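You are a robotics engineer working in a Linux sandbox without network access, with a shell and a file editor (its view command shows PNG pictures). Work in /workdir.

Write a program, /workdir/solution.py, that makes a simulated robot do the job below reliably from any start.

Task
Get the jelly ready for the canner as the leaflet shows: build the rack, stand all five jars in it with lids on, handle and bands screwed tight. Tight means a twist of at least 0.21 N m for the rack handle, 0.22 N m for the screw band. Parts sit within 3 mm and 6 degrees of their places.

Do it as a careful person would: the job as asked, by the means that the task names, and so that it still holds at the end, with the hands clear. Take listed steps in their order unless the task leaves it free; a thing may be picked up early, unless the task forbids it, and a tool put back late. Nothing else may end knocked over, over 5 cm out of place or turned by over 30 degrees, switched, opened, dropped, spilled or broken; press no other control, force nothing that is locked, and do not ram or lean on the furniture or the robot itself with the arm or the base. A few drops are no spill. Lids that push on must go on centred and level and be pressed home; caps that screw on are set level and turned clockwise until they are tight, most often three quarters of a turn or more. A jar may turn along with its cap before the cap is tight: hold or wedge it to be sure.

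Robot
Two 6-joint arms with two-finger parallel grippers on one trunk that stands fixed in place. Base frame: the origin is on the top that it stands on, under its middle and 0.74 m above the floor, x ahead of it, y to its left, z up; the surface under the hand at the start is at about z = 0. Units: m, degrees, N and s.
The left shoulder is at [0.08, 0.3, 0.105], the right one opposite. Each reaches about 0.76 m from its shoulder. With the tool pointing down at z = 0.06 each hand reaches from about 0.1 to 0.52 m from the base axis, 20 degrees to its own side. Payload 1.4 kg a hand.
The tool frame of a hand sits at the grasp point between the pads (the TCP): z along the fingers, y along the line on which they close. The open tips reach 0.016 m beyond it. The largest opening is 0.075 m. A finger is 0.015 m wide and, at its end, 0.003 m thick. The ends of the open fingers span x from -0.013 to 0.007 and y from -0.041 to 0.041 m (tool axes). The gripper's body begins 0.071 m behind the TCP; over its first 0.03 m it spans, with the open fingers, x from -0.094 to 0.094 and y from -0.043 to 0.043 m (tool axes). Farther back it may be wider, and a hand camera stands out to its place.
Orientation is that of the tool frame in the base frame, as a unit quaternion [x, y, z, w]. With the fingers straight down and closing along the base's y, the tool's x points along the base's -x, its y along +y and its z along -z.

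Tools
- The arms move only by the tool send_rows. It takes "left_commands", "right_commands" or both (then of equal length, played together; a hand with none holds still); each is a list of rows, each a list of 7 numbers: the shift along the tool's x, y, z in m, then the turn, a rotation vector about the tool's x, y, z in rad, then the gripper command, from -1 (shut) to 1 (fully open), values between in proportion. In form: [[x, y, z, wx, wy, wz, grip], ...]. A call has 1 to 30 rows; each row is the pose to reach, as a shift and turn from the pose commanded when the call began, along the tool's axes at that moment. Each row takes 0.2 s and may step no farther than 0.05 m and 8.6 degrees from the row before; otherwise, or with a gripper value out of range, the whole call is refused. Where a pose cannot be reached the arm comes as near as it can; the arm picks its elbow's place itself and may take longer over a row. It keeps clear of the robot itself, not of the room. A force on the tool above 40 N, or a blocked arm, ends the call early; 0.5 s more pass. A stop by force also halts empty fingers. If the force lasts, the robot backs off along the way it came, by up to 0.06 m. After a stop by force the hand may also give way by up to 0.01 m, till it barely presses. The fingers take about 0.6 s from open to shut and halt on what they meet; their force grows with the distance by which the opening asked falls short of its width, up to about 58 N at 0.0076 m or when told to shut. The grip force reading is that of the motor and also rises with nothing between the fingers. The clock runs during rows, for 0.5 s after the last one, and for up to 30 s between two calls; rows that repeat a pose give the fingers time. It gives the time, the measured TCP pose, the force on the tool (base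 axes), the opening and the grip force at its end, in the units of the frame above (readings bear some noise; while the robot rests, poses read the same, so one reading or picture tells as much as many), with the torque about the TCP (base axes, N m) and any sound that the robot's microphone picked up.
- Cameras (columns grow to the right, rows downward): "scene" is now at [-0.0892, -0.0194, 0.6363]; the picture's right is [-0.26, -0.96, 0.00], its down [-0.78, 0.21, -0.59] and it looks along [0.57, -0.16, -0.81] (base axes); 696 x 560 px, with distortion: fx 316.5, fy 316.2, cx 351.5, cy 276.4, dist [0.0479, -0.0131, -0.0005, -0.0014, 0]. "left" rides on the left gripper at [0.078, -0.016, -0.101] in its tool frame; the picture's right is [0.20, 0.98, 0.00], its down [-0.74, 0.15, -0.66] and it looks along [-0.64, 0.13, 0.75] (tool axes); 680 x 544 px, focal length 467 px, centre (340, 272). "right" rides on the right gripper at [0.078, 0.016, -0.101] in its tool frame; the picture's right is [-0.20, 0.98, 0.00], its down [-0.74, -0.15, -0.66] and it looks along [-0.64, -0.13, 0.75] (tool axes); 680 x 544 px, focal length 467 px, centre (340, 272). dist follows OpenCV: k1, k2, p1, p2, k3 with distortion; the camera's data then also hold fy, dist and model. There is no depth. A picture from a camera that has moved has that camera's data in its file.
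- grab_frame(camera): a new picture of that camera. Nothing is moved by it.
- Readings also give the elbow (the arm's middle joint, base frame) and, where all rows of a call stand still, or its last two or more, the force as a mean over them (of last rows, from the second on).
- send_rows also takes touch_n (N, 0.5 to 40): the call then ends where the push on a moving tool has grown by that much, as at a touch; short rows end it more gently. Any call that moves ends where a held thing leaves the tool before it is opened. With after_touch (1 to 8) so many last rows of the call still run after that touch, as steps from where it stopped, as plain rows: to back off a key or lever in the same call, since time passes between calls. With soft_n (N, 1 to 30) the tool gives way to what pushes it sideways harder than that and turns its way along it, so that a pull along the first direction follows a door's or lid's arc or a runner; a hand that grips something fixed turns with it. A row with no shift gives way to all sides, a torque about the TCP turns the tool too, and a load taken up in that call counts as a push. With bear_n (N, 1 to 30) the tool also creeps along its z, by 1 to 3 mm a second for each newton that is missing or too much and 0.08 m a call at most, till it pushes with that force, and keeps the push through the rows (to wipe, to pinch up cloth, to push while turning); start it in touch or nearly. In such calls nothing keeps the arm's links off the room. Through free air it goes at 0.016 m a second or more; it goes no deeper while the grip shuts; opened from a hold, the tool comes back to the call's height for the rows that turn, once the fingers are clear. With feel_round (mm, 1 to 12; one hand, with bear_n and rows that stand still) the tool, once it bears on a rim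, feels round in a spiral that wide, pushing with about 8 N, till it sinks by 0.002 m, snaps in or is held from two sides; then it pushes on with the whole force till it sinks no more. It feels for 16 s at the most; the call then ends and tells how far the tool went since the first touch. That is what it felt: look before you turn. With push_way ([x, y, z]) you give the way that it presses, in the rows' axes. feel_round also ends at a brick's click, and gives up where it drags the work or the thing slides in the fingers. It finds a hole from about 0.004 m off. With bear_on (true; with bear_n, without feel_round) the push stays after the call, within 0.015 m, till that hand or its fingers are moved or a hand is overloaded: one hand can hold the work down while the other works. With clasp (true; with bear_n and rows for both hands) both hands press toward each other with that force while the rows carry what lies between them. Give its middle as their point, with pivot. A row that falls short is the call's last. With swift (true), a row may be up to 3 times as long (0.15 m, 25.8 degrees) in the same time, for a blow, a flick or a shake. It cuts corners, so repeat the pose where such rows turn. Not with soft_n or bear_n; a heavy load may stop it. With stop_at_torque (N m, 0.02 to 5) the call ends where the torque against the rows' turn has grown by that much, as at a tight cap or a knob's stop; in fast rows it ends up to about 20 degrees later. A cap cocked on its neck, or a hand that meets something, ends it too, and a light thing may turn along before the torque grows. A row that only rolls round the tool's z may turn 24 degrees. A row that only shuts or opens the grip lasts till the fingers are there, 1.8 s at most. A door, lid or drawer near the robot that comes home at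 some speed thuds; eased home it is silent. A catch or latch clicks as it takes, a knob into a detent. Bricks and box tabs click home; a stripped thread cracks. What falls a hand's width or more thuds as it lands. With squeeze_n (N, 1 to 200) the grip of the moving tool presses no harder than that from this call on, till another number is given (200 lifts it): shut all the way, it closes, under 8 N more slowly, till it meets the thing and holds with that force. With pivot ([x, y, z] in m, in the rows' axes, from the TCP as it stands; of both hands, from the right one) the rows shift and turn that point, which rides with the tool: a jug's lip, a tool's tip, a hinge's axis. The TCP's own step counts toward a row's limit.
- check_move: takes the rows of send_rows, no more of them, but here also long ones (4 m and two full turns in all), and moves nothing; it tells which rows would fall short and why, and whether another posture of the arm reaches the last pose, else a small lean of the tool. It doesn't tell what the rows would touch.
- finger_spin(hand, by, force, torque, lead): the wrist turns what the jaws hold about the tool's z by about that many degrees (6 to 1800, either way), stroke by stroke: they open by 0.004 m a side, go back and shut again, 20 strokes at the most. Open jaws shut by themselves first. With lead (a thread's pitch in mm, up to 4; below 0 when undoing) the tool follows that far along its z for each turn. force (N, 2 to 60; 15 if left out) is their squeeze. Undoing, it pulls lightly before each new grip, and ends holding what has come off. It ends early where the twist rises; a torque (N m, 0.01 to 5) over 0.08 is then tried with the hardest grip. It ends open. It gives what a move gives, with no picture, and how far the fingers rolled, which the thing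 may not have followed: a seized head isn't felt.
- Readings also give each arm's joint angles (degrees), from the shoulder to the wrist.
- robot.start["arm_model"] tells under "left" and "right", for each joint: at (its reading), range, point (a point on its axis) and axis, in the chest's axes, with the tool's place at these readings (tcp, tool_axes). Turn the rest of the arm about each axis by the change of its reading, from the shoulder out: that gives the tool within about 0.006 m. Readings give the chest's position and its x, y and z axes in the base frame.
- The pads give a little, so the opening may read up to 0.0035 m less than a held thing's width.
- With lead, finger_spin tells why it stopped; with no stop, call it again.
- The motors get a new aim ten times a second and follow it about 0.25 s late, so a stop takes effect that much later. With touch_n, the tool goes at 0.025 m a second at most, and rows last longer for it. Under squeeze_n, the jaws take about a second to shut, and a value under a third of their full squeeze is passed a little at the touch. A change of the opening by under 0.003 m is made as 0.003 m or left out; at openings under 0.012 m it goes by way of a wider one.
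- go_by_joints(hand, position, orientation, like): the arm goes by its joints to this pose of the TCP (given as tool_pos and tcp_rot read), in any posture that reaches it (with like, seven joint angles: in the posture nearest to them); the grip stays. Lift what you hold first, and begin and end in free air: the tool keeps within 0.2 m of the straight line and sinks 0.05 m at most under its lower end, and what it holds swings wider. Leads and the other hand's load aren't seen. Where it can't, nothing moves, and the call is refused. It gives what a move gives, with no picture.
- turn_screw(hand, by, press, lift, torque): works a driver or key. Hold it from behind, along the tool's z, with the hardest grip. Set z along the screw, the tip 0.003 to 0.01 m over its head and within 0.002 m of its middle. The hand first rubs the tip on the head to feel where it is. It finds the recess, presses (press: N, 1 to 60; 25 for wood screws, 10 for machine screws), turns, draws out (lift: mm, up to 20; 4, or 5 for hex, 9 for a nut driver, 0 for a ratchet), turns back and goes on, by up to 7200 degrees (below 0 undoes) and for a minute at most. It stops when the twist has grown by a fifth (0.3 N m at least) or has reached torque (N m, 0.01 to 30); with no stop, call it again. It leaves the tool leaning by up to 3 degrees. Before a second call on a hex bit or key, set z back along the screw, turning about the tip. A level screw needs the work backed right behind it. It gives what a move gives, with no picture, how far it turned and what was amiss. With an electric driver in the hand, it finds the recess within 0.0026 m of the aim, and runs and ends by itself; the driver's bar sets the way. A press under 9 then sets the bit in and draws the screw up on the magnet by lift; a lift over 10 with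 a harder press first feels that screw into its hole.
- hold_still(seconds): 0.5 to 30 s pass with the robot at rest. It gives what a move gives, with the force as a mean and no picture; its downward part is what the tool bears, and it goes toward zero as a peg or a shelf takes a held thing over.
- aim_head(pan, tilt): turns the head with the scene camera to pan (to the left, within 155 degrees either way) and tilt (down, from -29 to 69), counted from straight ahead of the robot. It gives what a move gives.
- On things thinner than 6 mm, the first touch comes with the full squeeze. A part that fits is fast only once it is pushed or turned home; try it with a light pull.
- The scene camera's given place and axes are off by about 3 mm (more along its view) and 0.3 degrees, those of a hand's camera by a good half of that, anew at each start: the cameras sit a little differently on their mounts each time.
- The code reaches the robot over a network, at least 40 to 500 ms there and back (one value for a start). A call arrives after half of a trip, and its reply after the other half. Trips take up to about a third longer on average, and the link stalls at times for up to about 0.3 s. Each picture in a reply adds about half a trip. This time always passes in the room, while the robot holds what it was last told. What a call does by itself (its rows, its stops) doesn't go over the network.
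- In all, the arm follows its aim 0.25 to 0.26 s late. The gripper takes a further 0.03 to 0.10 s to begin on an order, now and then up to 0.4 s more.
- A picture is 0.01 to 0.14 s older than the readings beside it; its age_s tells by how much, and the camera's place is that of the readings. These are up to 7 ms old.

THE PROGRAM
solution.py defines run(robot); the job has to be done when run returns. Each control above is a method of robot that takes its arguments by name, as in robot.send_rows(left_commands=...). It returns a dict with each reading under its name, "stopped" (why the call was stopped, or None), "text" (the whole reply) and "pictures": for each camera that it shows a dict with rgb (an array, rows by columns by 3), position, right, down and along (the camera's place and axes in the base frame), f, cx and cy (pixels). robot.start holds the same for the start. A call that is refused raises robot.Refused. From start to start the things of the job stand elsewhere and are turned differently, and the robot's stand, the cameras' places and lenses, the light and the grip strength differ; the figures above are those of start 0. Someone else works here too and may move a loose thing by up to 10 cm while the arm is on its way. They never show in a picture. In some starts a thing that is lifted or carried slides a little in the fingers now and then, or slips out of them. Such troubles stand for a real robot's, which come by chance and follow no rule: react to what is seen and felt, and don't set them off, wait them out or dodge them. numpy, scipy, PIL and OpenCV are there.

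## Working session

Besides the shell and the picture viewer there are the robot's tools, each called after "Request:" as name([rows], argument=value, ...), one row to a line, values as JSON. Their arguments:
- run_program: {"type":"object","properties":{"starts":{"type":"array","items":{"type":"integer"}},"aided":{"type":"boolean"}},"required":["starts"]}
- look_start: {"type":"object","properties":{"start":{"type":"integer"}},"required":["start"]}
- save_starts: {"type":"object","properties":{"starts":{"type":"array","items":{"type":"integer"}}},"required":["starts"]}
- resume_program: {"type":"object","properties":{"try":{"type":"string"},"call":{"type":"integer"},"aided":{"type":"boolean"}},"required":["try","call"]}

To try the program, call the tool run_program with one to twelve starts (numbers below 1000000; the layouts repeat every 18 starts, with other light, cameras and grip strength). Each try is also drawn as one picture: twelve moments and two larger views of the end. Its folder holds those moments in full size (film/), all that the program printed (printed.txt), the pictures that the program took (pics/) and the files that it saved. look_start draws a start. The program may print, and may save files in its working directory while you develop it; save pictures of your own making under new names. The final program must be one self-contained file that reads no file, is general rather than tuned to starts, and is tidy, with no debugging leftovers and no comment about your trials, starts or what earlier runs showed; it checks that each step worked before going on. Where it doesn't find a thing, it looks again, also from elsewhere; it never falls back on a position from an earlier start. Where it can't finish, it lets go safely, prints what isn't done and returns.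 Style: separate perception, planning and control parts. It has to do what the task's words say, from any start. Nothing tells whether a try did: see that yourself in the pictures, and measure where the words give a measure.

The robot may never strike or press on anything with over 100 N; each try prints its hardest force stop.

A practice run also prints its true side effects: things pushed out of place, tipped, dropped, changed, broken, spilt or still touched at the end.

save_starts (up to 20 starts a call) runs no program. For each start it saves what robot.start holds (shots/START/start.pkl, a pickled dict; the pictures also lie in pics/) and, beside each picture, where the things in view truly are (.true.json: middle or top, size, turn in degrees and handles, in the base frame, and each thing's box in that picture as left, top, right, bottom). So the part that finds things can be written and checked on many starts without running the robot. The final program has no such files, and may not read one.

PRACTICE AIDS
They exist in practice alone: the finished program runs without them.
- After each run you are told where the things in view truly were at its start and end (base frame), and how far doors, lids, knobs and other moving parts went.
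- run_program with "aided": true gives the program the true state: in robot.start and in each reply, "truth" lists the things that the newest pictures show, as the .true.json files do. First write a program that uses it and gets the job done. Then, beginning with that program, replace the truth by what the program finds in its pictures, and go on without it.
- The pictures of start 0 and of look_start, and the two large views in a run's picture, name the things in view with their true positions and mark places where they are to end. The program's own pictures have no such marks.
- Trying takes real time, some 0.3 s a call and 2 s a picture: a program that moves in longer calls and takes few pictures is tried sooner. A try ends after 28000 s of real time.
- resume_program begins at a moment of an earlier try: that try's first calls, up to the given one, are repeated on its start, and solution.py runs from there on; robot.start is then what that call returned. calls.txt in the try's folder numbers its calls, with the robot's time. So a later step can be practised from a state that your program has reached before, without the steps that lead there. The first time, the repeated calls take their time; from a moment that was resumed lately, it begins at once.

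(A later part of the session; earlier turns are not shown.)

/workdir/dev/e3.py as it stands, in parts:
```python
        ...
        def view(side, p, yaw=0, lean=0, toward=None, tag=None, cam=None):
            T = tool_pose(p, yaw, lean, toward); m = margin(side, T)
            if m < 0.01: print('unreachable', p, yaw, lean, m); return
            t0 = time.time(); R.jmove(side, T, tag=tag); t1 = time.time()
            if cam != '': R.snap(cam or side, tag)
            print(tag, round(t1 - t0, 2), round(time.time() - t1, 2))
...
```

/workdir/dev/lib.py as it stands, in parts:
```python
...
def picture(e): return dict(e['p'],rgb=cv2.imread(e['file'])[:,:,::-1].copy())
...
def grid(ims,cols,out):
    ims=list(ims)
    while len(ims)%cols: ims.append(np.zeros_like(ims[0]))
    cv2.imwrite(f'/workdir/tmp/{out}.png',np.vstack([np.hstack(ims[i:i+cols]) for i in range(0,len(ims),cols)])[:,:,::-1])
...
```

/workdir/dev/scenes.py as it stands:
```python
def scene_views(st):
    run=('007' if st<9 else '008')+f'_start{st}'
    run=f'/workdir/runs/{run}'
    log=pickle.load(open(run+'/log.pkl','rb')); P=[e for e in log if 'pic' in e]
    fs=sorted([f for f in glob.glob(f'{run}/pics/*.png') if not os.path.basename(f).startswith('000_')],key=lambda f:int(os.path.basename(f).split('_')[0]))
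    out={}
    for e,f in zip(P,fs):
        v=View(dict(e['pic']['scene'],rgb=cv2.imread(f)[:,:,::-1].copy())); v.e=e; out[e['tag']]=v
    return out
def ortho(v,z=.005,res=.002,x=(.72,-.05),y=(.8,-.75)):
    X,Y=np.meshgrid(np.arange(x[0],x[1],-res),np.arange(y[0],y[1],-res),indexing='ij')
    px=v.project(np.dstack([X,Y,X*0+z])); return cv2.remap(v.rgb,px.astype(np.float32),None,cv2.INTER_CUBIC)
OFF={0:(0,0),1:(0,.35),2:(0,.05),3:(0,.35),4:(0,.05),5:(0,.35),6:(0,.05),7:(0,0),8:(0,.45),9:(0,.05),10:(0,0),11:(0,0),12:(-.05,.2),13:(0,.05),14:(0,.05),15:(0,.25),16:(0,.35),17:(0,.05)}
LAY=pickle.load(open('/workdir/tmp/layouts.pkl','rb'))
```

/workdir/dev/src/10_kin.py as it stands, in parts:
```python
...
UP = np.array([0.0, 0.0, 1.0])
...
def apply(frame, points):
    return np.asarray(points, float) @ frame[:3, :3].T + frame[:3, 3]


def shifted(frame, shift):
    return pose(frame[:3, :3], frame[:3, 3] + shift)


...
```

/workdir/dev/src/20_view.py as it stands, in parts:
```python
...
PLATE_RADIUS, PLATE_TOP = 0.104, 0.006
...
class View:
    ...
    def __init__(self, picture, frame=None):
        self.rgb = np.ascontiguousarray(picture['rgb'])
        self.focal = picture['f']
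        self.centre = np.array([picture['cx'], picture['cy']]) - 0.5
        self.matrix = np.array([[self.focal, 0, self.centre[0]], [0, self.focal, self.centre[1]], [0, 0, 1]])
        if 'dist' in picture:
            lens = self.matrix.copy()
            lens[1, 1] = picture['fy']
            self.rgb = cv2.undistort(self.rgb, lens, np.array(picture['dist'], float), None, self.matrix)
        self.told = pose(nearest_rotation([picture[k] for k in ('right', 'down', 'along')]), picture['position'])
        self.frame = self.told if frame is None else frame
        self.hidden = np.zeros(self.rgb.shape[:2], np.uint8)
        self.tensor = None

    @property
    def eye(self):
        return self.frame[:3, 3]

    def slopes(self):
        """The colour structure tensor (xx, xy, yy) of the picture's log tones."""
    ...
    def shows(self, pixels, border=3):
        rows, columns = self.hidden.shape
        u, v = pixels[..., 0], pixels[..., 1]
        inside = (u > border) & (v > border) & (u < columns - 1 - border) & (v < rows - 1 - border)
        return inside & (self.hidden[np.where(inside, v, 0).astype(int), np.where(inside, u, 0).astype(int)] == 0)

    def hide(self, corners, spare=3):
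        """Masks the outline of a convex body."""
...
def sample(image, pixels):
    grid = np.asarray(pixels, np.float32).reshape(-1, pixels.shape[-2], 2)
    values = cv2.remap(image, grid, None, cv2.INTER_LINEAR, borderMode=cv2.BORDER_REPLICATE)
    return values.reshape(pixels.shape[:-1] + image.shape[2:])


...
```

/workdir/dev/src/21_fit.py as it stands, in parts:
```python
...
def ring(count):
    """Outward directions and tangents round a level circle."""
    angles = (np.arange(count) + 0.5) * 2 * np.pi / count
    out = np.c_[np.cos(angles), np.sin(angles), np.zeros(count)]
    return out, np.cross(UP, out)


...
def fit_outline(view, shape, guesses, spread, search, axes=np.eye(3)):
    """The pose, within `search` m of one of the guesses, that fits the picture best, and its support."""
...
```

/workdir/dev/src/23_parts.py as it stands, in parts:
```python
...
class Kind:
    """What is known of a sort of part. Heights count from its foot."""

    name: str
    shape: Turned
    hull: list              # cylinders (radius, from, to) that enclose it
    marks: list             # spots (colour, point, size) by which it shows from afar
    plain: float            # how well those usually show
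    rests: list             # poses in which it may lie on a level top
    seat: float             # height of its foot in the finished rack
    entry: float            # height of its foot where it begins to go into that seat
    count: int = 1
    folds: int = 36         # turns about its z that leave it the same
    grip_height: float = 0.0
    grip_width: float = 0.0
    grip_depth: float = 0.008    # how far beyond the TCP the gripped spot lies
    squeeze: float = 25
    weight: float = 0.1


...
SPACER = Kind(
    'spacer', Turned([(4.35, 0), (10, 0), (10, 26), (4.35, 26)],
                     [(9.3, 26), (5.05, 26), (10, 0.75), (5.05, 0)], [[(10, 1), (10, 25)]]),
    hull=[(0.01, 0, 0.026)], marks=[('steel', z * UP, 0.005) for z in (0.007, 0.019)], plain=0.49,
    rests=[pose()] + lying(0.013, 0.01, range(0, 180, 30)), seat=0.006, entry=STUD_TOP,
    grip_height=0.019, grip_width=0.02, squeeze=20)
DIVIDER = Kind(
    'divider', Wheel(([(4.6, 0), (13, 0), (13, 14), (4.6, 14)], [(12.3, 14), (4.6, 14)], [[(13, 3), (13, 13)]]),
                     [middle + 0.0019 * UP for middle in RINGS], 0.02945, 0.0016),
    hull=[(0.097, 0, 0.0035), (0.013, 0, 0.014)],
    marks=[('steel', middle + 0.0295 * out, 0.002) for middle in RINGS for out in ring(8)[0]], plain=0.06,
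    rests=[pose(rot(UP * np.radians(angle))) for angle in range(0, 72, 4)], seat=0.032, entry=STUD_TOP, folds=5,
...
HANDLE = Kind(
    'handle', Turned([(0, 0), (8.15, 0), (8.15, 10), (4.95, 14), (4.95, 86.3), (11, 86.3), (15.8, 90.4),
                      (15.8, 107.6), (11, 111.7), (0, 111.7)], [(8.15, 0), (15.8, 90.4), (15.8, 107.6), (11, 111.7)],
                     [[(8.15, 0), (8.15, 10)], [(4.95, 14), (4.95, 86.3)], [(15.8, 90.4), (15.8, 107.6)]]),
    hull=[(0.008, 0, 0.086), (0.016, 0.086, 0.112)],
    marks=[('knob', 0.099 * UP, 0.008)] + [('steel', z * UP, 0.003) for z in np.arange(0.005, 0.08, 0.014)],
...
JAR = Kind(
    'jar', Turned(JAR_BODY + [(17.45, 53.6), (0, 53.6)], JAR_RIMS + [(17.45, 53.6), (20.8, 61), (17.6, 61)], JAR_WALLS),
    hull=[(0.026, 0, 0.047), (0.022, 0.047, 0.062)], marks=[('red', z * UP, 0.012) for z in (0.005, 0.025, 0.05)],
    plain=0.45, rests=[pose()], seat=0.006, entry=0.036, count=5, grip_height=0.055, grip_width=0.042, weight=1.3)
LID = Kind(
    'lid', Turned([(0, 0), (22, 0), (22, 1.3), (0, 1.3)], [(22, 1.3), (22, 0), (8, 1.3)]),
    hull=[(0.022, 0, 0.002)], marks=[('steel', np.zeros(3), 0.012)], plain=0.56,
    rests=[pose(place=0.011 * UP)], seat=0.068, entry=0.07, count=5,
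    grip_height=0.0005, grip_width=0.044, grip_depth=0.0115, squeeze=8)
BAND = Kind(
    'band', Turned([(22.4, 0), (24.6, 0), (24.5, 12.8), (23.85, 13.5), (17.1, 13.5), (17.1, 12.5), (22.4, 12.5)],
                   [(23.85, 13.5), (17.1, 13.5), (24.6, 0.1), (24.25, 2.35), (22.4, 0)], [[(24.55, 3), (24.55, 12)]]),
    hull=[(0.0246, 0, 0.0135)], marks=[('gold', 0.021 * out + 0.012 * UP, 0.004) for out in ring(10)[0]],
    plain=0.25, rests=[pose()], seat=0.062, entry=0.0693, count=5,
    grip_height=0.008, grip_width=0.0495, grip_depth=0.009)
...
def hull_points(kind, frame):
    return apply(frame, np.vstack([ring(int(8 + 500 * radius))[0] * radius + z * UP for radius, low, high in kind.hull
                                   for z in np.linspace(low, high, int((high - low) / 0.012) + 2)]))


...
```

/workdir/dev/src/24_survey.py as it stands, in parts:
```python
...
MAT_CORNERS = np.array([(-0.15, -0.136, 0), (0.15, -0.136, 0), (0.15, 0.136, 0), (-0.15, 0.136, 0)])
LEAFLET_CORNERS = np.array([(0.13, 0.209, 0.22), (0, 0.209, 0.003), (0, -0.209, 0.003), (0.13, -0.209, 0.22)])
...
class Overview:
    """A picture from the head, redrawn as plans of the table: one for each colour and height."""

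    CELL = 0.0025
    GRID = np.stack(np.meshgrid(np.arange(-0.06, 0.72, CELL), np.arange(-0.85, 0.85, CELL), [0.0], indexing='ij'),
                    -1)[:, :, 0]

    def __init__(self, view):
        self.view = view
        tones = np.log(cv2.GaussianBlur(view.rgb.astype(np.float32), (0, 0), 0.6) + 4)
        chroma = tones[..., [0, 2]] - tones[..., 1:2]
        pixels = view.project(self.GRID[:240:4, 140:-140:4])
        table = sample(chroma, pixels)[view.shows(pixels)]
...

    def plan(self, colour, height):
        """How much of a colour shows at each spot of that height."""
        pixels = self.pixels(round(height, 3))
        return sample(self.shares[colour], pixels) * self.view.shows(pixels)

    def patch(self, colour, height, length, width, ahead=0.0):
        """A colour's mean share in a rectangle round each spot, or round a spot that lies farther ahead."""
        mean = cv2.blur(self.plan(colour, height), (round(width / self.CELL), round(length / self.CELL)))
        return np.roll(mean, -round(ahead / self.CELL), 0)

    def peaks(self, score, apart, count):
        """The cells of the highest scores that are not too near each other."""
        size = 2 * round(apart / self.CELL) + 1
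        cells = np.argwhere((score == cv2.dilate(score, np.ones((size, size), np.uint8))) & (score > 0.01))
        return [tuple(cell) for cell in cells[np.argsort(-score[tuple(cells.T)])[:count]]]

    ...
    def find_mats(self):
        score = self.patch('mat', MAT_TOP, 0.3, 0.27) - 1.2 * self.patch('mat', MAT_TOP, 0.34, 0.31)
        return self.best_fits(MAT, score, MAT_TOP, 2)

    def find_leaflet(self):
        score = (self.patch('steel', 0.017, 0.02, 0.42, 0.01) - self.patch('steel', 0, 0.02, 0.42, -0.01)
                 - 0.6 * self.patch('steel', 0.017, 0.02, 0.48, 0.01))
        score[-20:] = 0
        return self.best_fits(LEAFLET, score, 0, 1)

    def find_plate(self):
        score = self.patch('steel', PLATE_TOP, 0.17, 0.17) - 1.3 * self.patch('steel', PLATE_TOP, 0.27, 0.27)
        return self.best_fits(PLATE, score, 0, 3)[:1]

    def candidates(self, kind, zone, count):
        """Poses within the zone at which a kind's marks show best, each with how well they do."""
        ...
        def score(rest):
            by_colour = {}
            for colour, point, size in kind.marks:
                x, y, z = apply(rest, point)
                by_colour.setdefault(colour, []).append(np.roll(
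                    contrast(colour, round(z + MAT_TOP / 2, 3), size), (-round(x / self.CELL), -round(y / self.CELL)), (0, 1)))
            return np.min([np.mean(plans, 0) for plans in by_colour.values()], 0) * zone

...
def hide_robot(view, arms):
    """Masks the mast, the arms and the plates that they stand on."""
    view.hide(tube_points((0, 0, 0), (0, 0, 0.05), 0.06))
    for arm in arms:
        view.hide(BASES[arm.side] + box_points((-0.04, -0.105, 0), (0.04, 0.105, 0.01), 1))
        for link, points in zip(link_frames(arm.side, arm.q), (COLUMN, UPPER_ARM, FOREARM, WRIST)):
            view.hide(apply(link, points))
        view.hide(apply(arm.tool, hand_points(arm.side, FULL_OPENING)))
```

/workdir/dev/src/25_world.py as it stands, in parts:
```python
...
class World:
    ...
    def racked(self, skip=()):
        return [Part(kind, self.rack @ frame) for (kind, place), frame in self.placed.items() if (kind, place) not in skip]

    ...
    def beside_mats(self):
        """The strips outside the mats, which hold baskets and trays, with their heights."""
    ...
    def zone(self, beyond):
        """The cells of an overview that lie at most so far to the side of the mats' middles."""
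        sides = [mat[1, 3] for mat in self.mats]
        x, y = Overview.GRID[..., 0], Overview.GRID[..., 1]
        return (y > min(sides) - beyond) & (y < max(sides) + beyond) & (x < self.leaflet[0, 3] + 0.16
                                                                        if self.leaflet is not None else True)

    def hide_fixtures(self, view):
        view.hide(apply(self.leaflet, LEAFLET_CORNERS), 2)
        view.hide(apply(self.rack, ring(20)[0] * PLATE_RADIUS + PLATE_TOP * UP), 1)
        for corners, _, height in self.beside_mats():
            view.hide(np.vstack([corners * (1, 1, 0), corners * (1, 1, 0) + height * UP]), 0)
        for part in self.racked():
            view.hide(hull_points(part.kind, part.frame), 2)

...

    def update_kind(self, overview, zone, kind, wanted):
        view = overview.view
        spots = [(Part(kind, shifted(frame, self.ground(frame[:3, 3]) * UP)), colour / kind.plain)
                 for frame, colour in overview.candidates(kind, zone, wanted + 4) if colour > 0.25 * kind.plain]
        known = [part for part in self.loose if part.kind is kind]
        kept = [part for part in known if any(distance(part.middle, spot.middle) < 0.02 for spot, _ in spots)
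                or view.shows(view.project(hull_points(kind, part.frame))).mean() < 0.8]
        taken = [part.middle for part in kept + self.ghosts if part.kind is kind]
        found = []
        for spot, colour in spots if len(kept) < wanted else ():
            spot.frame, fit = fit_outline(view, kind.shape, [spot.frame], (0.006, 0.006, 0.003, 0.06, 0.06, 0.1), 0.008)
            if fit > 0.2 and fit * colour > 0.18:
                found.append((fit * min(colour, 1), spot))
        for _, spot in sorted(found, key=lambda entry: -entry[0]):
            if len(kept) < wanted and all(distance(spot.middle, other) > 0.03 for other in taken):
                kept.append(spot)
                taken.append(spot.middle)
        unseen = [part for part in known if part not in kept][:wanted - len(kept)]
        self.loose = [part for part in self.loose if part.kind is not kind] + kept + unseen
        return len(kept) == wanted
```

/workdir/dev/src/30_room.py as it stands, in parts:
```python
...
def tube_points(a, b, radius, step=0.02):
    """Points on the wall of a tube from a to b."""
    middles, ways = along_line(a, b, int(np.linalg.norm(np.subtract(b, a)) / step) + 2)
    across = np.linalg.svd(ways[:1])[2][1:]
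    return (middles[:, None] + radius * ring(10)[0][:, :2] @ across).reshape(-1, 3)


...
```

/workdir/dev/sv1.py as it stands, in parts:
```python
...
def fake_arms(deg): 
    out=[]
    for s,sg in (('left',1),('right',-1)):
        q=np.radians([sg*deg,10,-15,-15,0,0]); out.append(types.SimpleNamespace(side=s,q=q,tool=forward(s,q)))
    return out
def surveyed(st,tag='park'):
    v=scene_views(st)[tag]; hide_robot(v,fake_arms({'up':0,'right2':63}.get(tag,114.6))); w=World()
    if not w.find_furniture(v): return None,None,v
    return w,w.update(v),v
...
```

View /workdir/tmp/out.png

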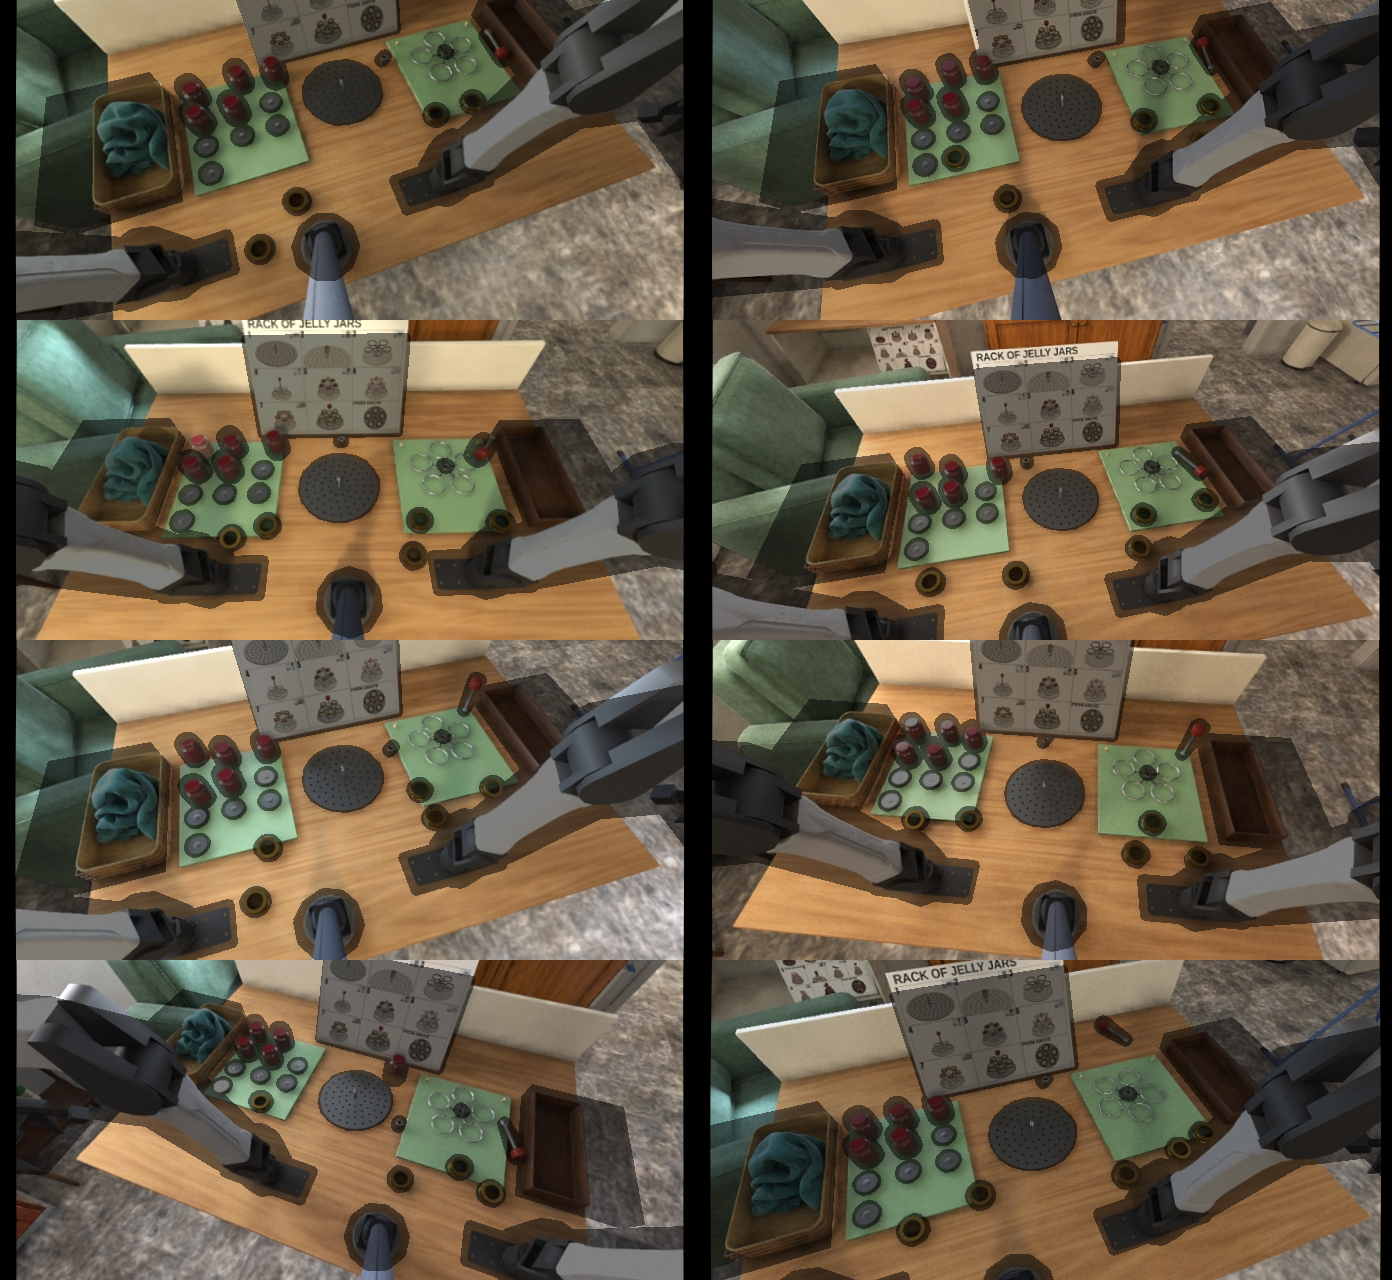

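```bash
cd /workdir/dev; python3 - <<'E'
p='src/23_parts.py'; s=open(p).read()
s=s.replace("    plain: float            # how well those usually show","    least: tuple            # how well those marks and its outline have to show")
for a,b in (("0.49","(0.25, 0.3)"),("0.06","(0.025, 0.42)"),("0.22","(0.08, 0.52)"),("0.45","(0.13, 0.34)"),("0.56","(0.3, 0.6)"),("0.25","(0.08, 0.45)")):
    assert "plain="+a+"," in s; s=s.replace("plain="+a+",","least="+b+",")
s=s.replace("marks=[('red', z * UP, 0.012) for z in (0.005, 0.025, 0.05)]","marks=[('jelly', 0.01 * UP, 0.012), ('red', 0.045 * UP, 0.012)]")
open(p,'w').write(s)
p='src/25_world.py'; s=open(p).read()
s=s.replace("UP)), colour / kind.plain)","UP)), colour)").replace("if colour > 0.25 * kind.plain]","if colour > kind.least[0]]")
s=s.replace("""            if fit > 0.2 and fit * colour > 0.18:
                found.append((fit * min(colour, 1), spot))""","""            if fit > kind.least[1]:
                found.append((fit * colour, spot))""")
s=s.replace("view.hide(apply(self.leaflet, LEAFLET_CORNERS), 2)","view.hide(apply(self.leaflet, LEAFLET_CORNERS * (1, 1 + 0.7 * LEAFLET_CORNERS[:, 2:], 1)[1] if 0 else LEAFLET_SHADOW), 2)" if 0 else "view.hide(apply(self.leaflet, LEAFLET_CORNERS + [(0, 0.04, 0), (0, 0.005, 0), (0, -0.005, 0), (0, -0.04, 0)]), 2)")
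s=s.replace("""        return (y > min(sides) - beyond) & (y < max(sides) + beyond) & (x < self.leaflet[0, 3] + 0.16
                                                                        if self.leaflet is not None else True)
""","""        return (y > min(sides) - beyond) & (y < max(sides) + beyond) & (x < self.mats[0][0, 3] + 0.33)
""")
open(p,'w').write(s)
p='src/24_survey.py'; s=open(p).read()
s=s.replace("view.hide(tube_points((0, 0, 0), (0, 0, 0.05), 0.06))","view.hide(tube_points((0, 0, -0.02), (0, 0, 0.06), 0.06))\n    view.hide(tube_points((0, 0, 0), (0, 0, 0.5), 0.035))")
s=s.replace("np.arange(-0.06, 0.72, CELL)","np.arange(-0.04, 0.72, CELL)")
s=s.replace("            view.hide(apply(link, points))","            view.hide(apply(link, points), 5)")
open(p,'w').write(s)
E
cd /workdir; python3 dev/sv1.py; cat > /tmp/a.py <<'E'
__name__='x'; exec(open('/workdir/dev/sv1.py').read())
w,d,v=surveyed(16,'right'); im=v.rgb.copy(); im[v.hidden>0]//=2
w,d,v=surveyed(9,'left'); im2=v.rgb.copy(); im2[v.hidden>0]//=2
grid([im,im2],2,'out')
E
python3 /tmp/a.py
```

```text
0 || none || left 1.2s cloth1 doubt ['handle', 'lid', 'divider', 'band'] spacer@515,-391 || none
1 || park 1.1s cloth1 doubt ['divider', 'band'] spacer@506,-12 || none || right 1.4s cloth0 doubt ['lid', 'jar', 'band'] spacer@210,159
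2 || park 1.1s cloth1 doubt ['lid', 'jar', 'band'] jar@498,33 || left 1.1s cloth1 doubt ['handle', 'band'] spacer@203,-533 || none
3 || park 0.9s cloth2 doubt ['divider', 'spacer', 'band'] || none || right 1.2s cloth0 doubt ['lid', 'jar', 'band'] spacer@218,174
4 || park 0.9s cloth1 doubt ['lid', 'jar', 'band'] spacer@505,10 || left 0.9s cloth0 doubt ['handle', 'lid', 'jar', 'band'] spacer@260,-563 || none
5 || none || none || right 1.1s cloth0 doubt ['lid', 'jar', 'band']
6 || park 1.1s cloth1 doubt ['lid', 'band'] spacer@415,-565 || left 1.2s cloth1 doubt ['handle', 'divider', 'band'] spacer@502,-393 || none
7 || none || left 1.3s cloth1 doubt ['handle', 'divider', 'band'] spacer@185,-437 || none
8 || park 0.9s cloth1 doubt ['lid', 'jar', 'band'] jar@449,174 handle@551,-600 || left 1.0s cloth1 doubt ['lid', 'jar', 'band'] jar@450,176 handle@552,-598 || none
9 || park 1.1s cloth1 doubt ['lid', 'jar', 'band'] spacer@501,262 || left 1.2s cloth1 doubt ['handle', 'divider', 'band'] jar@501,235 spacer@500,-405 || none
10 || none || left 1.1s cloth1 doubt ['handle', 'lid', 'band'] || none
11 || none || left 1.0s cloth2 doubt ['handle', 'lid', 'band'] spacer@205,-494 || none
12 || none || left 1.1s cloth2 doubt [] || right 1.1s cloth0 doubt ['jar', 'lid']
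13 || park 1.0s cloth1 doubt ['lid', 'band'] || left 1.1s cloth1 doubt ['handle', 'band'] || none
14 || park 1.0s cloth1 doubt ['lid', 'jar', 'band'] || left 1.1s cloth1 doubt ['handle', 'band'] spacer@195,-522 || none
15 || none || left 1.1s cloth1 doubt [] spacer@555,-734 || right 1.0s cloth0 doubt ['lid', 'jar', 'band']
16 || none || none || right 1.0s cloth0 doubt ['lid', 'jar', 'band'] spacer@220,177
17 || park 1.0s cloth2 doubt ['lid', 'jar', 'band'] || left 1.1s cloth1 doubt ['handle', 'band'] spacer@180,-482 || noneTraceback (most recent call last):
  File "/workdir/dev/sv1.py", line 26, in <module>
    grid(ims[10:18],2,'out')
    ~~~~^^^^^^^^^^^^^^^^^^^^
  File "<string>", line 20, in grid
    return _nx.concatenate(arrs, 0, dtype=dtype, casting=casting)
           ~~~~~~~~~~~~~~~^^^^^^^^^^^^^^^^^^^^^^^^^^^^^^^^^^^^^^^
ValueError: need at least one array to concatenate
```

View /workdir/tmp/out.png

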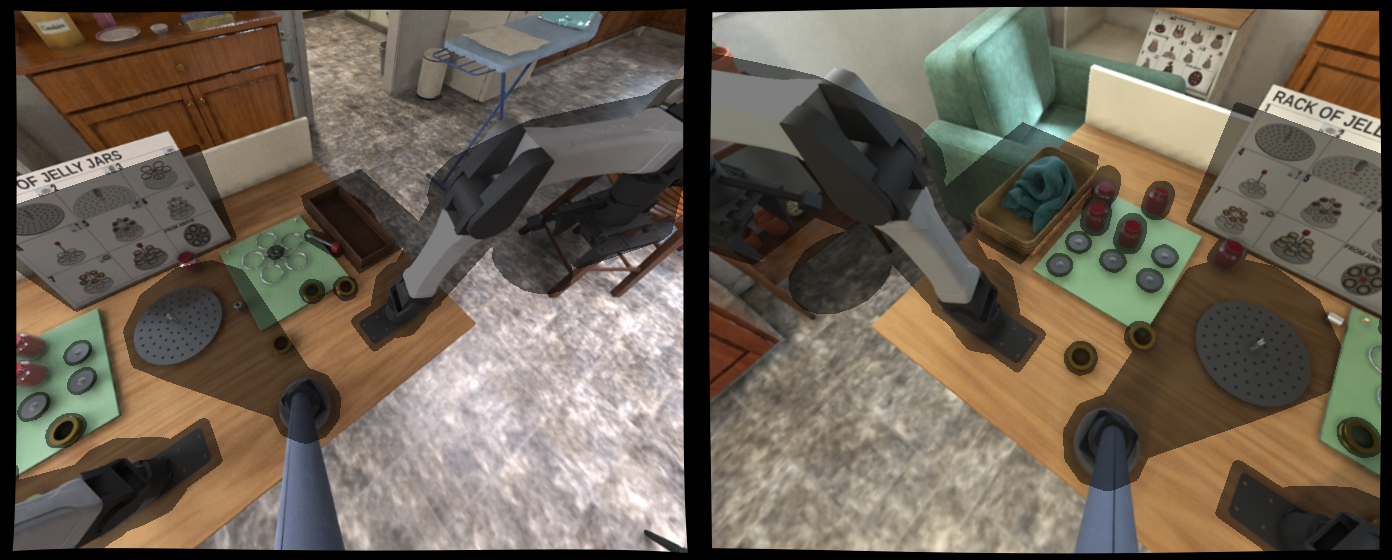

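```bash
cd /workdir/dev; python3 - <<'E'
p='src/24_survey.py'; s=open(p).read()
s=s.replace("view.hide(tube_points((0, 0, 0), (0, 0, 0.5), 0.035))","view.hide(tube_points((0, 0, 0), (-0.12, 0, 0.45), 0.028))")
open(p,'w').write(s)
p='src/20_view.py'; s=open(p).read()
s=s.replace("""        if 'dist' in picture:
            lens = self.matrix.copy()
            lens[1, 1] = picture['fy']
            self.rgb = cv2.undistort(self.rgb, lens, np.array(picture['dist'], float), None, self.matrix)
""","""        self.hidden = np.zeros(self.rgb.shape[:2], np.uint8)
        if 'dist' in picture:
            lens = self.matrix.copy()
            lens[1, 1] = picture['fy']
            self.rgb, shown = (cv2.undistort(image, lens, np.array(picture['dist'], float), None, self.matrix)
                               for image in (self.rgb, 255 - self.hidden))
            self.hidden = cv2.dilate((shown < 255).view(np.uint8), np.ones((5, 5)))
""").replace("""        self.hidden = np.zeros(self.rgb.shape[:2], np.uint8)
        self.tensor""","""        self.tensor""")
open(p,'w').write(s)
E
cd /workdir; python3 dev/sv1.py
```

```text
0 || park 1.1s cloth1 doubt ['handle', 'band'] || left 1.0s cloth1 doubt ['handle', 'divider', 'band'] || right 1.2s cloth1 doubt ['handle', 'band']
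1 || none || left 1.2s cloth1 doubt ['lid'] || right 1.1s cloth0 doubt ['jar', 'lid']
2 || park 1.1s cloth1 doubt ['band'] || left 1.1s cloth1 doubt ['handle', 'band'] spacer@363,-479 || right 1.0s cloth2 doubt ['band']
3 || park 1.1s cloth2 doubt ['band'] || left 1.0s cloth2 doubt ['band'] lid@397,-322 spacer@258,190 || right 0.9s cloth0 doubt ['lid', 'jar', 'spacer', 'band'] lid@390,-320
4 || park 1.0s cloth1 doubt ['band'] || left 0.8s cloth0 doubt ['handle', 'lid', 'jar', 'band'] spacer@367,-493 || right 1.0s cloth1 doubt ['band']
5 || park 0.9s cloth1 doubt ['band'] || left 1.0s cloth1 doubt ['lid', 'band'] || right 0.9s cloth0 doubt ['lid', 'jar', 'band']
6 || park 1.0s cloth1 doubt ['band'] spacer@415,-565 || none || right 1.0s cloth0 doubt ['band'] spacer@344,-540
7 || park 1.0s cloth1 doubt ['band'] || left 0.8s cloth1 doubt ['handle', 'divider', 'band'] || right 0.9s cloth1 doubt ['band']
8 || park 1.0s cloth1 doubt ['lid', 'jar', 'band'] jar@449,174 || left 0.9s cloth1 doubt ['lid', 'jar', 'band'] jar@450,176 || right 0.9s cloth0 doubt ['lid', 'jar', 'band']
9 || park 1.0s cloth1 doubt ['jar', 'band'] || left 0.9s cloth1 doubt ['handle', 'band'] jar@501,235 || right 1.0s cloth0 doubt ['divider', 'band'] spacer@405,-480
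10 || park 1.0s cloth1 doubt ['handle', 'band'] || none || right 0.9s cloth1 doubt ['band']
11 || park 0.9s cloth2 doubt ['band'] || left 0.9s cloth2 doubt ['handle', 'band'] || right 0.9s cloth1 doubt ['jar', 'band']
12 || park 0.9s cloth2 doubt [] || left 1.0s cloth2 doubt ['handle'] || right 0.9s cloth0 doubt [] jar@496,220
13 || park 0.9s cloth1 doubt [] || left 1.1s cloth1 doubt ['handle', 'band'] || right 0.9s cloth1 doubt []
14 || park 1.0s cloth1 doubt ['jar'] || left 1.0s cloth1 doubt ['handle', 'band'] || right 0.9s cloth3 doubt ['band']
15 || park 1.0s cloth1 doubt [] || left 1.1s cloth1 doubt [] || right 1.1s cloth0 doubt ['band']
16 || none || left 1.0s cloth1 doubt ['lid', 'jar', 'band'] || right 0.9s cloth0 doubt ['lid', 'jar', 'band']
17 || park 0.9s cloth3 doubt [] || left 0.9s cloth1 doubt ['handle', 'band'] || right 0.9s cloth1 doubt ['band']
```

```bash
cd /workdir/dev; python3 - <<'E'
p='src/24_survey.py'; s=open(p).read()
s=s.replace("""        mean = cv2.blur(self.plan(colour, height), (round(width / self.CELL), round(length / self.CELL)))""",
"""        mean = cv2.blur(self.plan(colour, height, unseen=0.4), (round(width / self.CELL), round(length / self.CELL)))""")
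s=s.replace("def plan(self, colour, height):","def plan(self, colour, height, unseen=0.0):").replace("return sample(self.shares[colour], pixels) * self.view.shows(pixels)","return np.where(self.view.shows(pixels), sample(self.shares[colour], pixels), np.float32(unseen))")
s=s.replace("view.hide(apply(link, points), 5)","view.hide(apply(link, points))")
open(p,'w').write(s)
p='src/23_parts.py'; s=open(p).read()
s=s.replace("marks=[('jelly', 0.01 * UP, 0.012), ('red', 0.045 * UP, 0.012)]","marks=[('jelly', 0.012 * UP, 0.012)] + [('red', z * UP, 0.012) for z in (0.005, 0.025, 0.05)]")
open(p,'w').write(s)
p='src/24_survey.py'; s=open(p).read()
s=s.replace("return np.min([np.mean(plans, 0) for plans in by_colour.values()], 0) * zone","means = np.maximum([np.mean(plans, 0) for plans in by_colour.values()], 0)\n            return means.prod(0) ** (1 / len(means)) * zone")
open(p,'w').write(s)
p='src/25_world.py'; s=open(p).read()
a=s.index("    def hide_fixtures"); b=s.index("    def update_kind")
s=s[:a]+'''    def open_zone(self):
        """The cells of an overview where a loose part may lie."""
        zone = self.zone(0.24).view(np.uint8)
        behind_leaflet = apply(self.leaflet, np.vstack([LEAFLET_CORNERS[1:3], LEAFLET_CORNERS[[3, 0]] * (2, 1.3, 0)]))
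        for corners in [behind_leaflet] + [corners + MAT_CORNERS * (0.2, 0, 0) + (0.03, 0, 0) for corners, _, _ in self.beside_mats()]:
            cells = (corners - Overview.GRID[0, 0])[:, 1::-1] / Overview.CELL
            cv2.fillConvexPoly(zone, cells.round().astype(np.int32), 0)
        return zone

    def update(self, view):
        """Checks the loose parts against a picture and adds missing ones. Returns the kinds that leave a doubt."""
        overview, zone, doubtful = Overview(view), self.open_zone(), set()
        for part in self.racked():
            view.hide(hull_points(part.kind, part.frame), 2)
        for kind in (JAR, BAND, HANDLE, DIVIDER, LID, SPACER):
            if kind is DIVIDER:
                view.hide(apply(self.rack, ring(20)[0] * PLATE_RADIUS + PLATE_TOP * UP), 1)
            wanted = kind.count - sum(placed is kind for placed, _ in self.placed)
            if wanted and not self.update_kind(overview, zone, kind, wanted):
                doubtful.add(kind)
            for part in self.loose:
                if part.kind is kind:
                    view.hide(hull_points(kind, part.frame), 2)
        return doubtful

'''+s[b:]
s=s.replace("(0.006, 0.006, 0.003, 0.06, 0.06, 0.1), 0.008)","(0.008, 0.008, 0.003, 0.08, 0.08, 0.1), 0.012)")
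open(p,'w').write(s)
E
cd /workdir; python3 dev/sv1.py
```

```text
0 || park 1.2s cloth1 doubt ['band'] || none || right 1.3s cloth1 doubt ['handle', 'band']
1 || park 1.2s cloth1 doubt [] || left 1.3s cloth1 doubt [] || none
2 || park 1.1s cloth1 doubt ['band'] || left 1.0s cloth1 doubt ['handle', 'spacer', 'divider', 'band'] || right 1.1s cloth2 doubt ['band']
3 || park 1.1s cloth2 doubt ['band'] || left 1.1s cloth2 doubt ['band'] || none
4 || park 1.0s cloth1 doubt ['band'] || left 1.0s cloth1 doubt ['handle', 'band'] || right 1.1s cloth1 doubt ['band']
5 || park 1.1s cloth1 doubt ['band'] || left 1.1s cloth1 doubt ['band'] || none
6 || park 1.2s cloth1 doubt ['band'] spacer@539,22 || none || right 1.3s cloth0 doubt ['band'] spacer@558,25
7 || park 1.1s cloth1 doubt ['band'] spacer@526,-224 || left 0.9s cloth1 doubt ['handle', 'divider', 'band'] || right 1.1s cloth1 doubt ['band'] spacer@524,-224
8 || none || none || none
9 || park 1.0s cloth1 doubt ['band'] || left 0.9s cloth1 doubt ['handle', 'divider', 'band'] || right 1.1s cloth0 doubt ['band']
10 || park 1.1s cloth1 doubt ['band'] spacer@572,22 || none || right 1.0s cloth1 doubt ['band']
11 || park 1.0s cloth2 doubt ['band'] || none || right 0.9s cloth1 doubt ['band']
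12 || park 1.0s cloth2 doubt ['jar'] || left 1.1s cloth2 doubt [] || right 1.0s cloth0 doubt [] jar@497,221 spacer@459,193
13 || park 1.0s cloth1 doubt [] || left 1.1s cloth1 doubt ['handle', 'band'] || right 1.1s cloth1 doubt []
14 || park 1.0s cloth1 doubt [] || left 0.9s cloth1 doubt ['handle', 'spacer', 'divider', 'band'] || right 1.0s cloth3 doubt []
15 || park 1.1s cloth1 doubt [] || left 1.2s cloth1 doubt [] || none
16 || park 1.1s cloth1 doubt ['band'] || none || none
17 || park 1.3s cloth3 doubt [] || left 1.0s cloth1 doubt ['handle', 'divider', 'band'] || right 1.1s cloth1 doubt ['band']
```

```bash
cd /workdir/dev; python3 - <<'E'
p='src/25_world.py'; s=open(p).read()
s=s.replace("""PLATE_TOP * UP), 1)
""","""PLATE_TOP * UP), 1)
                view.hide(apply(self.leaflet, LEAFLET_CORNERS + np.outer((0.04, 0.008, -0.008, -0.04), (0, 1, 0))), 1)
""")
open(p,'w').write(s)
E
cd /workdir; cat > /tmp/a.py <<'E'
__name__='x'; exec(open('/workdir/dev/sv1.py').read())
ims=[]
for st in (8,12):
    w,d,v=surveyed(st); im=v.rgb.copy(); im[v.hidden>0]//=2; ims.append(im)
    v=scene_views(st)['park']; hide_robot(v,fake_arms(114.6)); o=Overview(v)
    score = o.patch('mat', MAT_TOP, 0.3, 0.27) - 1.2 * o.patch('mat', MAT_TOP, 0.34, 0.31)
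    print([(o.GRID[c][:2]-OFF[st],score[c]) for c in o.peaks(score,.08,4)],len(o.find_mats()),len(o.find_leaflet()),len(o.find_plate()))
    if w: print([(F[:2,3].round(3),round(float(c),2),round(fit_outline(v,JAR.shape,[shifted(F,.008*UP)],(0.008, 0.008, 0.003, 0.08, 0.08, 0.1), 0.012)[1],2)) for F,c in o.candidates(JAR,w.open_zone(),8)])
    ims.append(cv2.resize((np.dstack([o.shares[k] for k in ('red','mat','steel')])*255).clip(0,255).astype(np.uint8),(696,560)))
grid(ims,2,'out')
E
python3 /tmp/a.py
```

```text
[(array([ 0.37 , -0.483]), np.float32(0.04896742)), (array([-0.032, -0.458]), np.float32(0.011612788)), (array([-0.032, -0.455]), np.float32(0.011612788))] 1 1 1
[(array([ 0.353, -0.47 ]), np.float32(0.049943447)), (array([0.358, 0.112]), np.float32(0.02583325)), (array([ 0.013, -0.19 ]), np.float32(0.01111424)), (array([ 0.01, -0.19]), np.float32(0.01111424))] 2 1 1
[(array([0.43 , 0.197]), 0.53, 0.45), (array([0.34 , 0.312]), 0.51, 0.55), (array([0.433, 0.317]), 0.48, 0.51), (array([0.343, 0.402]), 0.45, 0.62), (array([0.443, 0.417]), 0.36, 0.34), (array([ 0.4  , -0.393]), 0.21, 0.27), (array([0.233, 0.11 ]), 0.02, 0.25), (array([0.433, 0.015]), 0.02, 0.26)]
```

View /workdir/tmp/out.png

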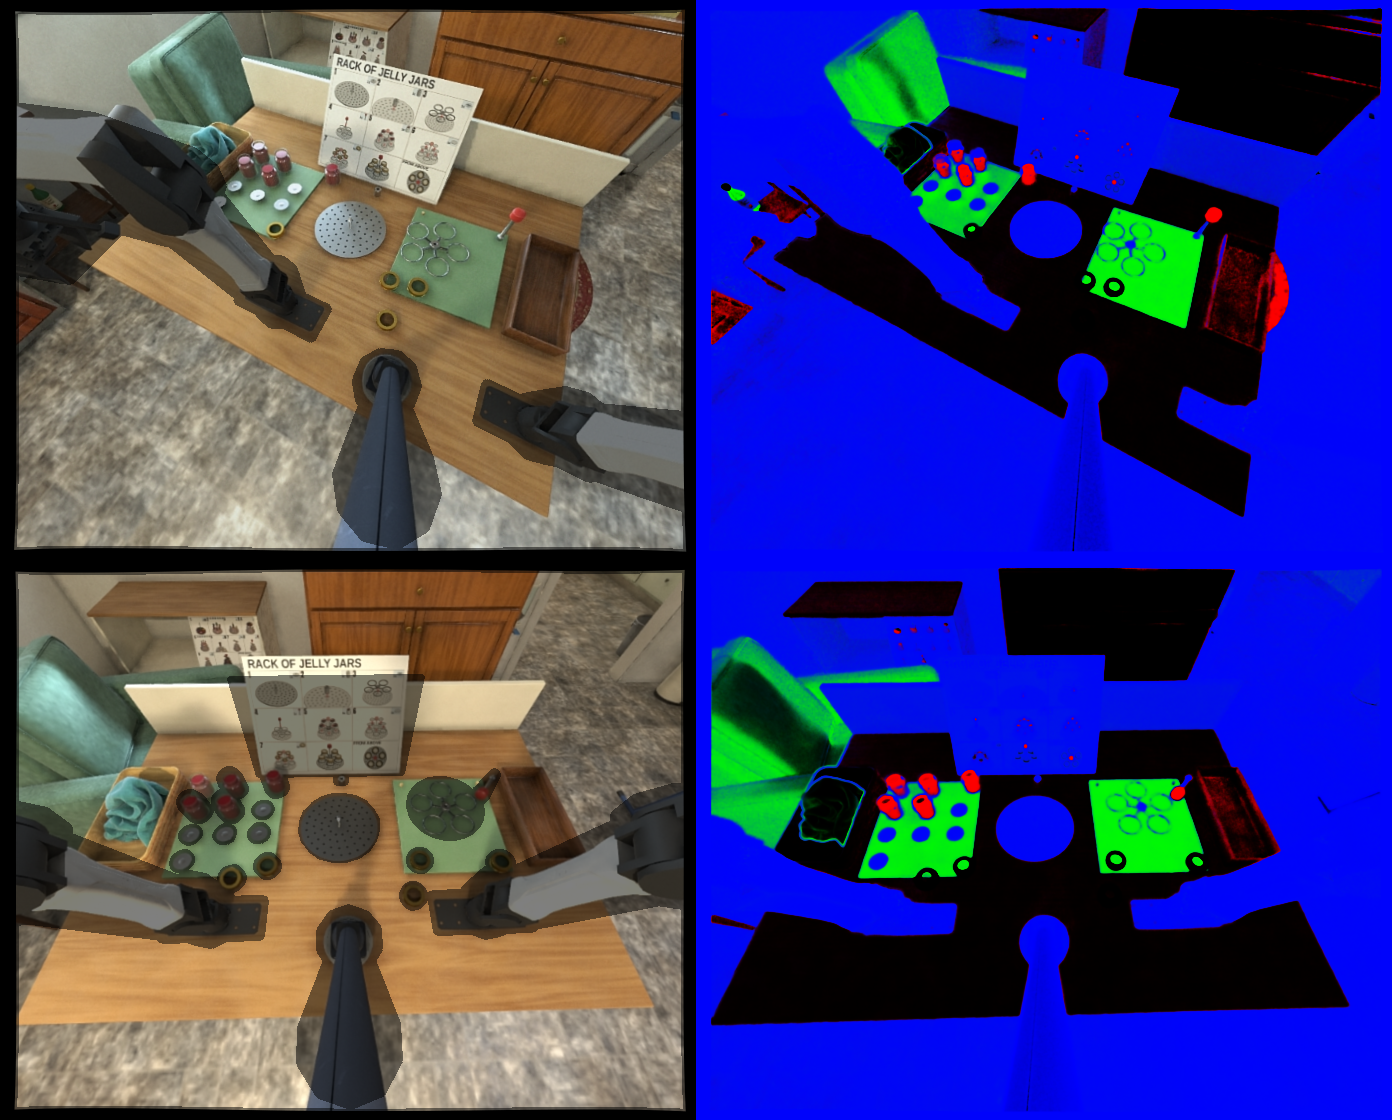

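```bash
cd /workdir/dev; sed -i "s/ - 1.2 \* self.patch('mat', MAT_TOP, 0.34, 0.31)/ - self.patch('mat', MAT_TOP, 0.34, 0.31)/; s/return self.best_fits(MAT, score, MAT_TOP, 2)/return self.best_fits(MAT, score * (score > 0.06), MAT_TOP, 2)/" src/24_survey.py; sed -i "s/least=(0.13, 0.34)/least=(0.25, 0.25)/" src/23_parts.py; cd ..; python3 dev/sv1.py
```

```text
0 || park 1.3s cloth1 doubt ['band'] || left 1.2s cloth1 doubt ['divider', 'band', 'handle'] spacer@482,235 || right 1.3s cloth1 doubt ['band', 'handle'] spacer@605,24
1 || park 1.2s cloth1 doubt [] || left 1.2s cloth1 doubt [] || right 1.0s cloth0 doubt ['jar', 'lid', 'handle'] jar@454,-637 spacer@392,-607
2 || park 1.1s cloth1 doubt ['band'] || left 1.2s cloth1 doubt ['band', 'handle'] || right 1.1s cloth2 doubt ['band']
3 || park 1.1s cloth2 doubt ['band'] || left 1.2s cloth2 doubt ['band'] || right 0.9s cloth0 doubt ['jar', 'band', 'spacer', 'lid'] lid@390,-320
4 || park 1.0s cloth1 doubt ['band'] || left 1.0s cloth1 doubt ['band', 'handle'] || right 1.1s cloth1 doubt ['band']
5 || park 1.1s cloth1 doubt ['band'] || left 1.2s cloth1 doubt ['band'] || right 1.1s cloth0 doubt ['jar', 'band', 'lid']
6 || park 1.2s cloth1 doubt ['band'] spacer@485,237 || none || right 1.3s cloth0 doubt ['band', 'spacer']
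7 || park 1.1s cloth1 doubt ['band'] spacer@525,-224 || left 1.0s cloth1 doubt ['divider', 'band', 'handle'] spacer@524,-223 || right 1.1s cloth1 doubt ['band'] spacer@525,-221
8 || park 1.2s cloth1 doubt ['band', 'lid'] || left 1.1s cloth1 doubt ['jar', 'band', 'lid'] || none
9 || park 1.1s cloth1 doubt ['band'] || left 1.1s cloth1 doubt ['band', 'handle'] || right 1.3s cloth0 doubt ['band']
10 || park 1.2s cloth1 doubt ['band'] || left 1.2s cloth1 doubt ['band', 'handle'] || right 1.2s cloth1 doubt ['band']
11 || park 1.2s cloth2 doubt ['band'] || left 1.1s cloth2 doubt ['band', 'handle'] spacer@603,19 || right 1.1s cloth1 doubt ['band']
12 || park 1.1s cloth2 doubt [] || left 1.2s cloth2 doubt [] || right 1.2s cloth0 doubt [] jar@497,221
13 || park 1.1s cloth1 doubt [] || left 1.3s cloth1 doubt ['band', 'handle'] || right 1.1s cloth1 doubt []
14 || park 1.1s cloth1 doubt [] || left 1.3s cloth1 doubt ['band', 'handle'] || right 1.3s cloth3 doubt []
15 || park 1.2s cloth1 doubt [] || left 1.3s cloth1 doubt [] || none
16 || park 1.2s cloth1 doubt ['band'] || left 1.3s cloth1 doubt ['band'] jar@495,130 || right 1.1s cloth0 doubt ['jar', 'band', 'handle', 'lid'] jar@320,-632
17 || park 1.2s cloth3 doubt [] || left 1.1s cloth1 doubt ['band', 'handle'] || right 1.2s cloth1 doubt ['band']
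```

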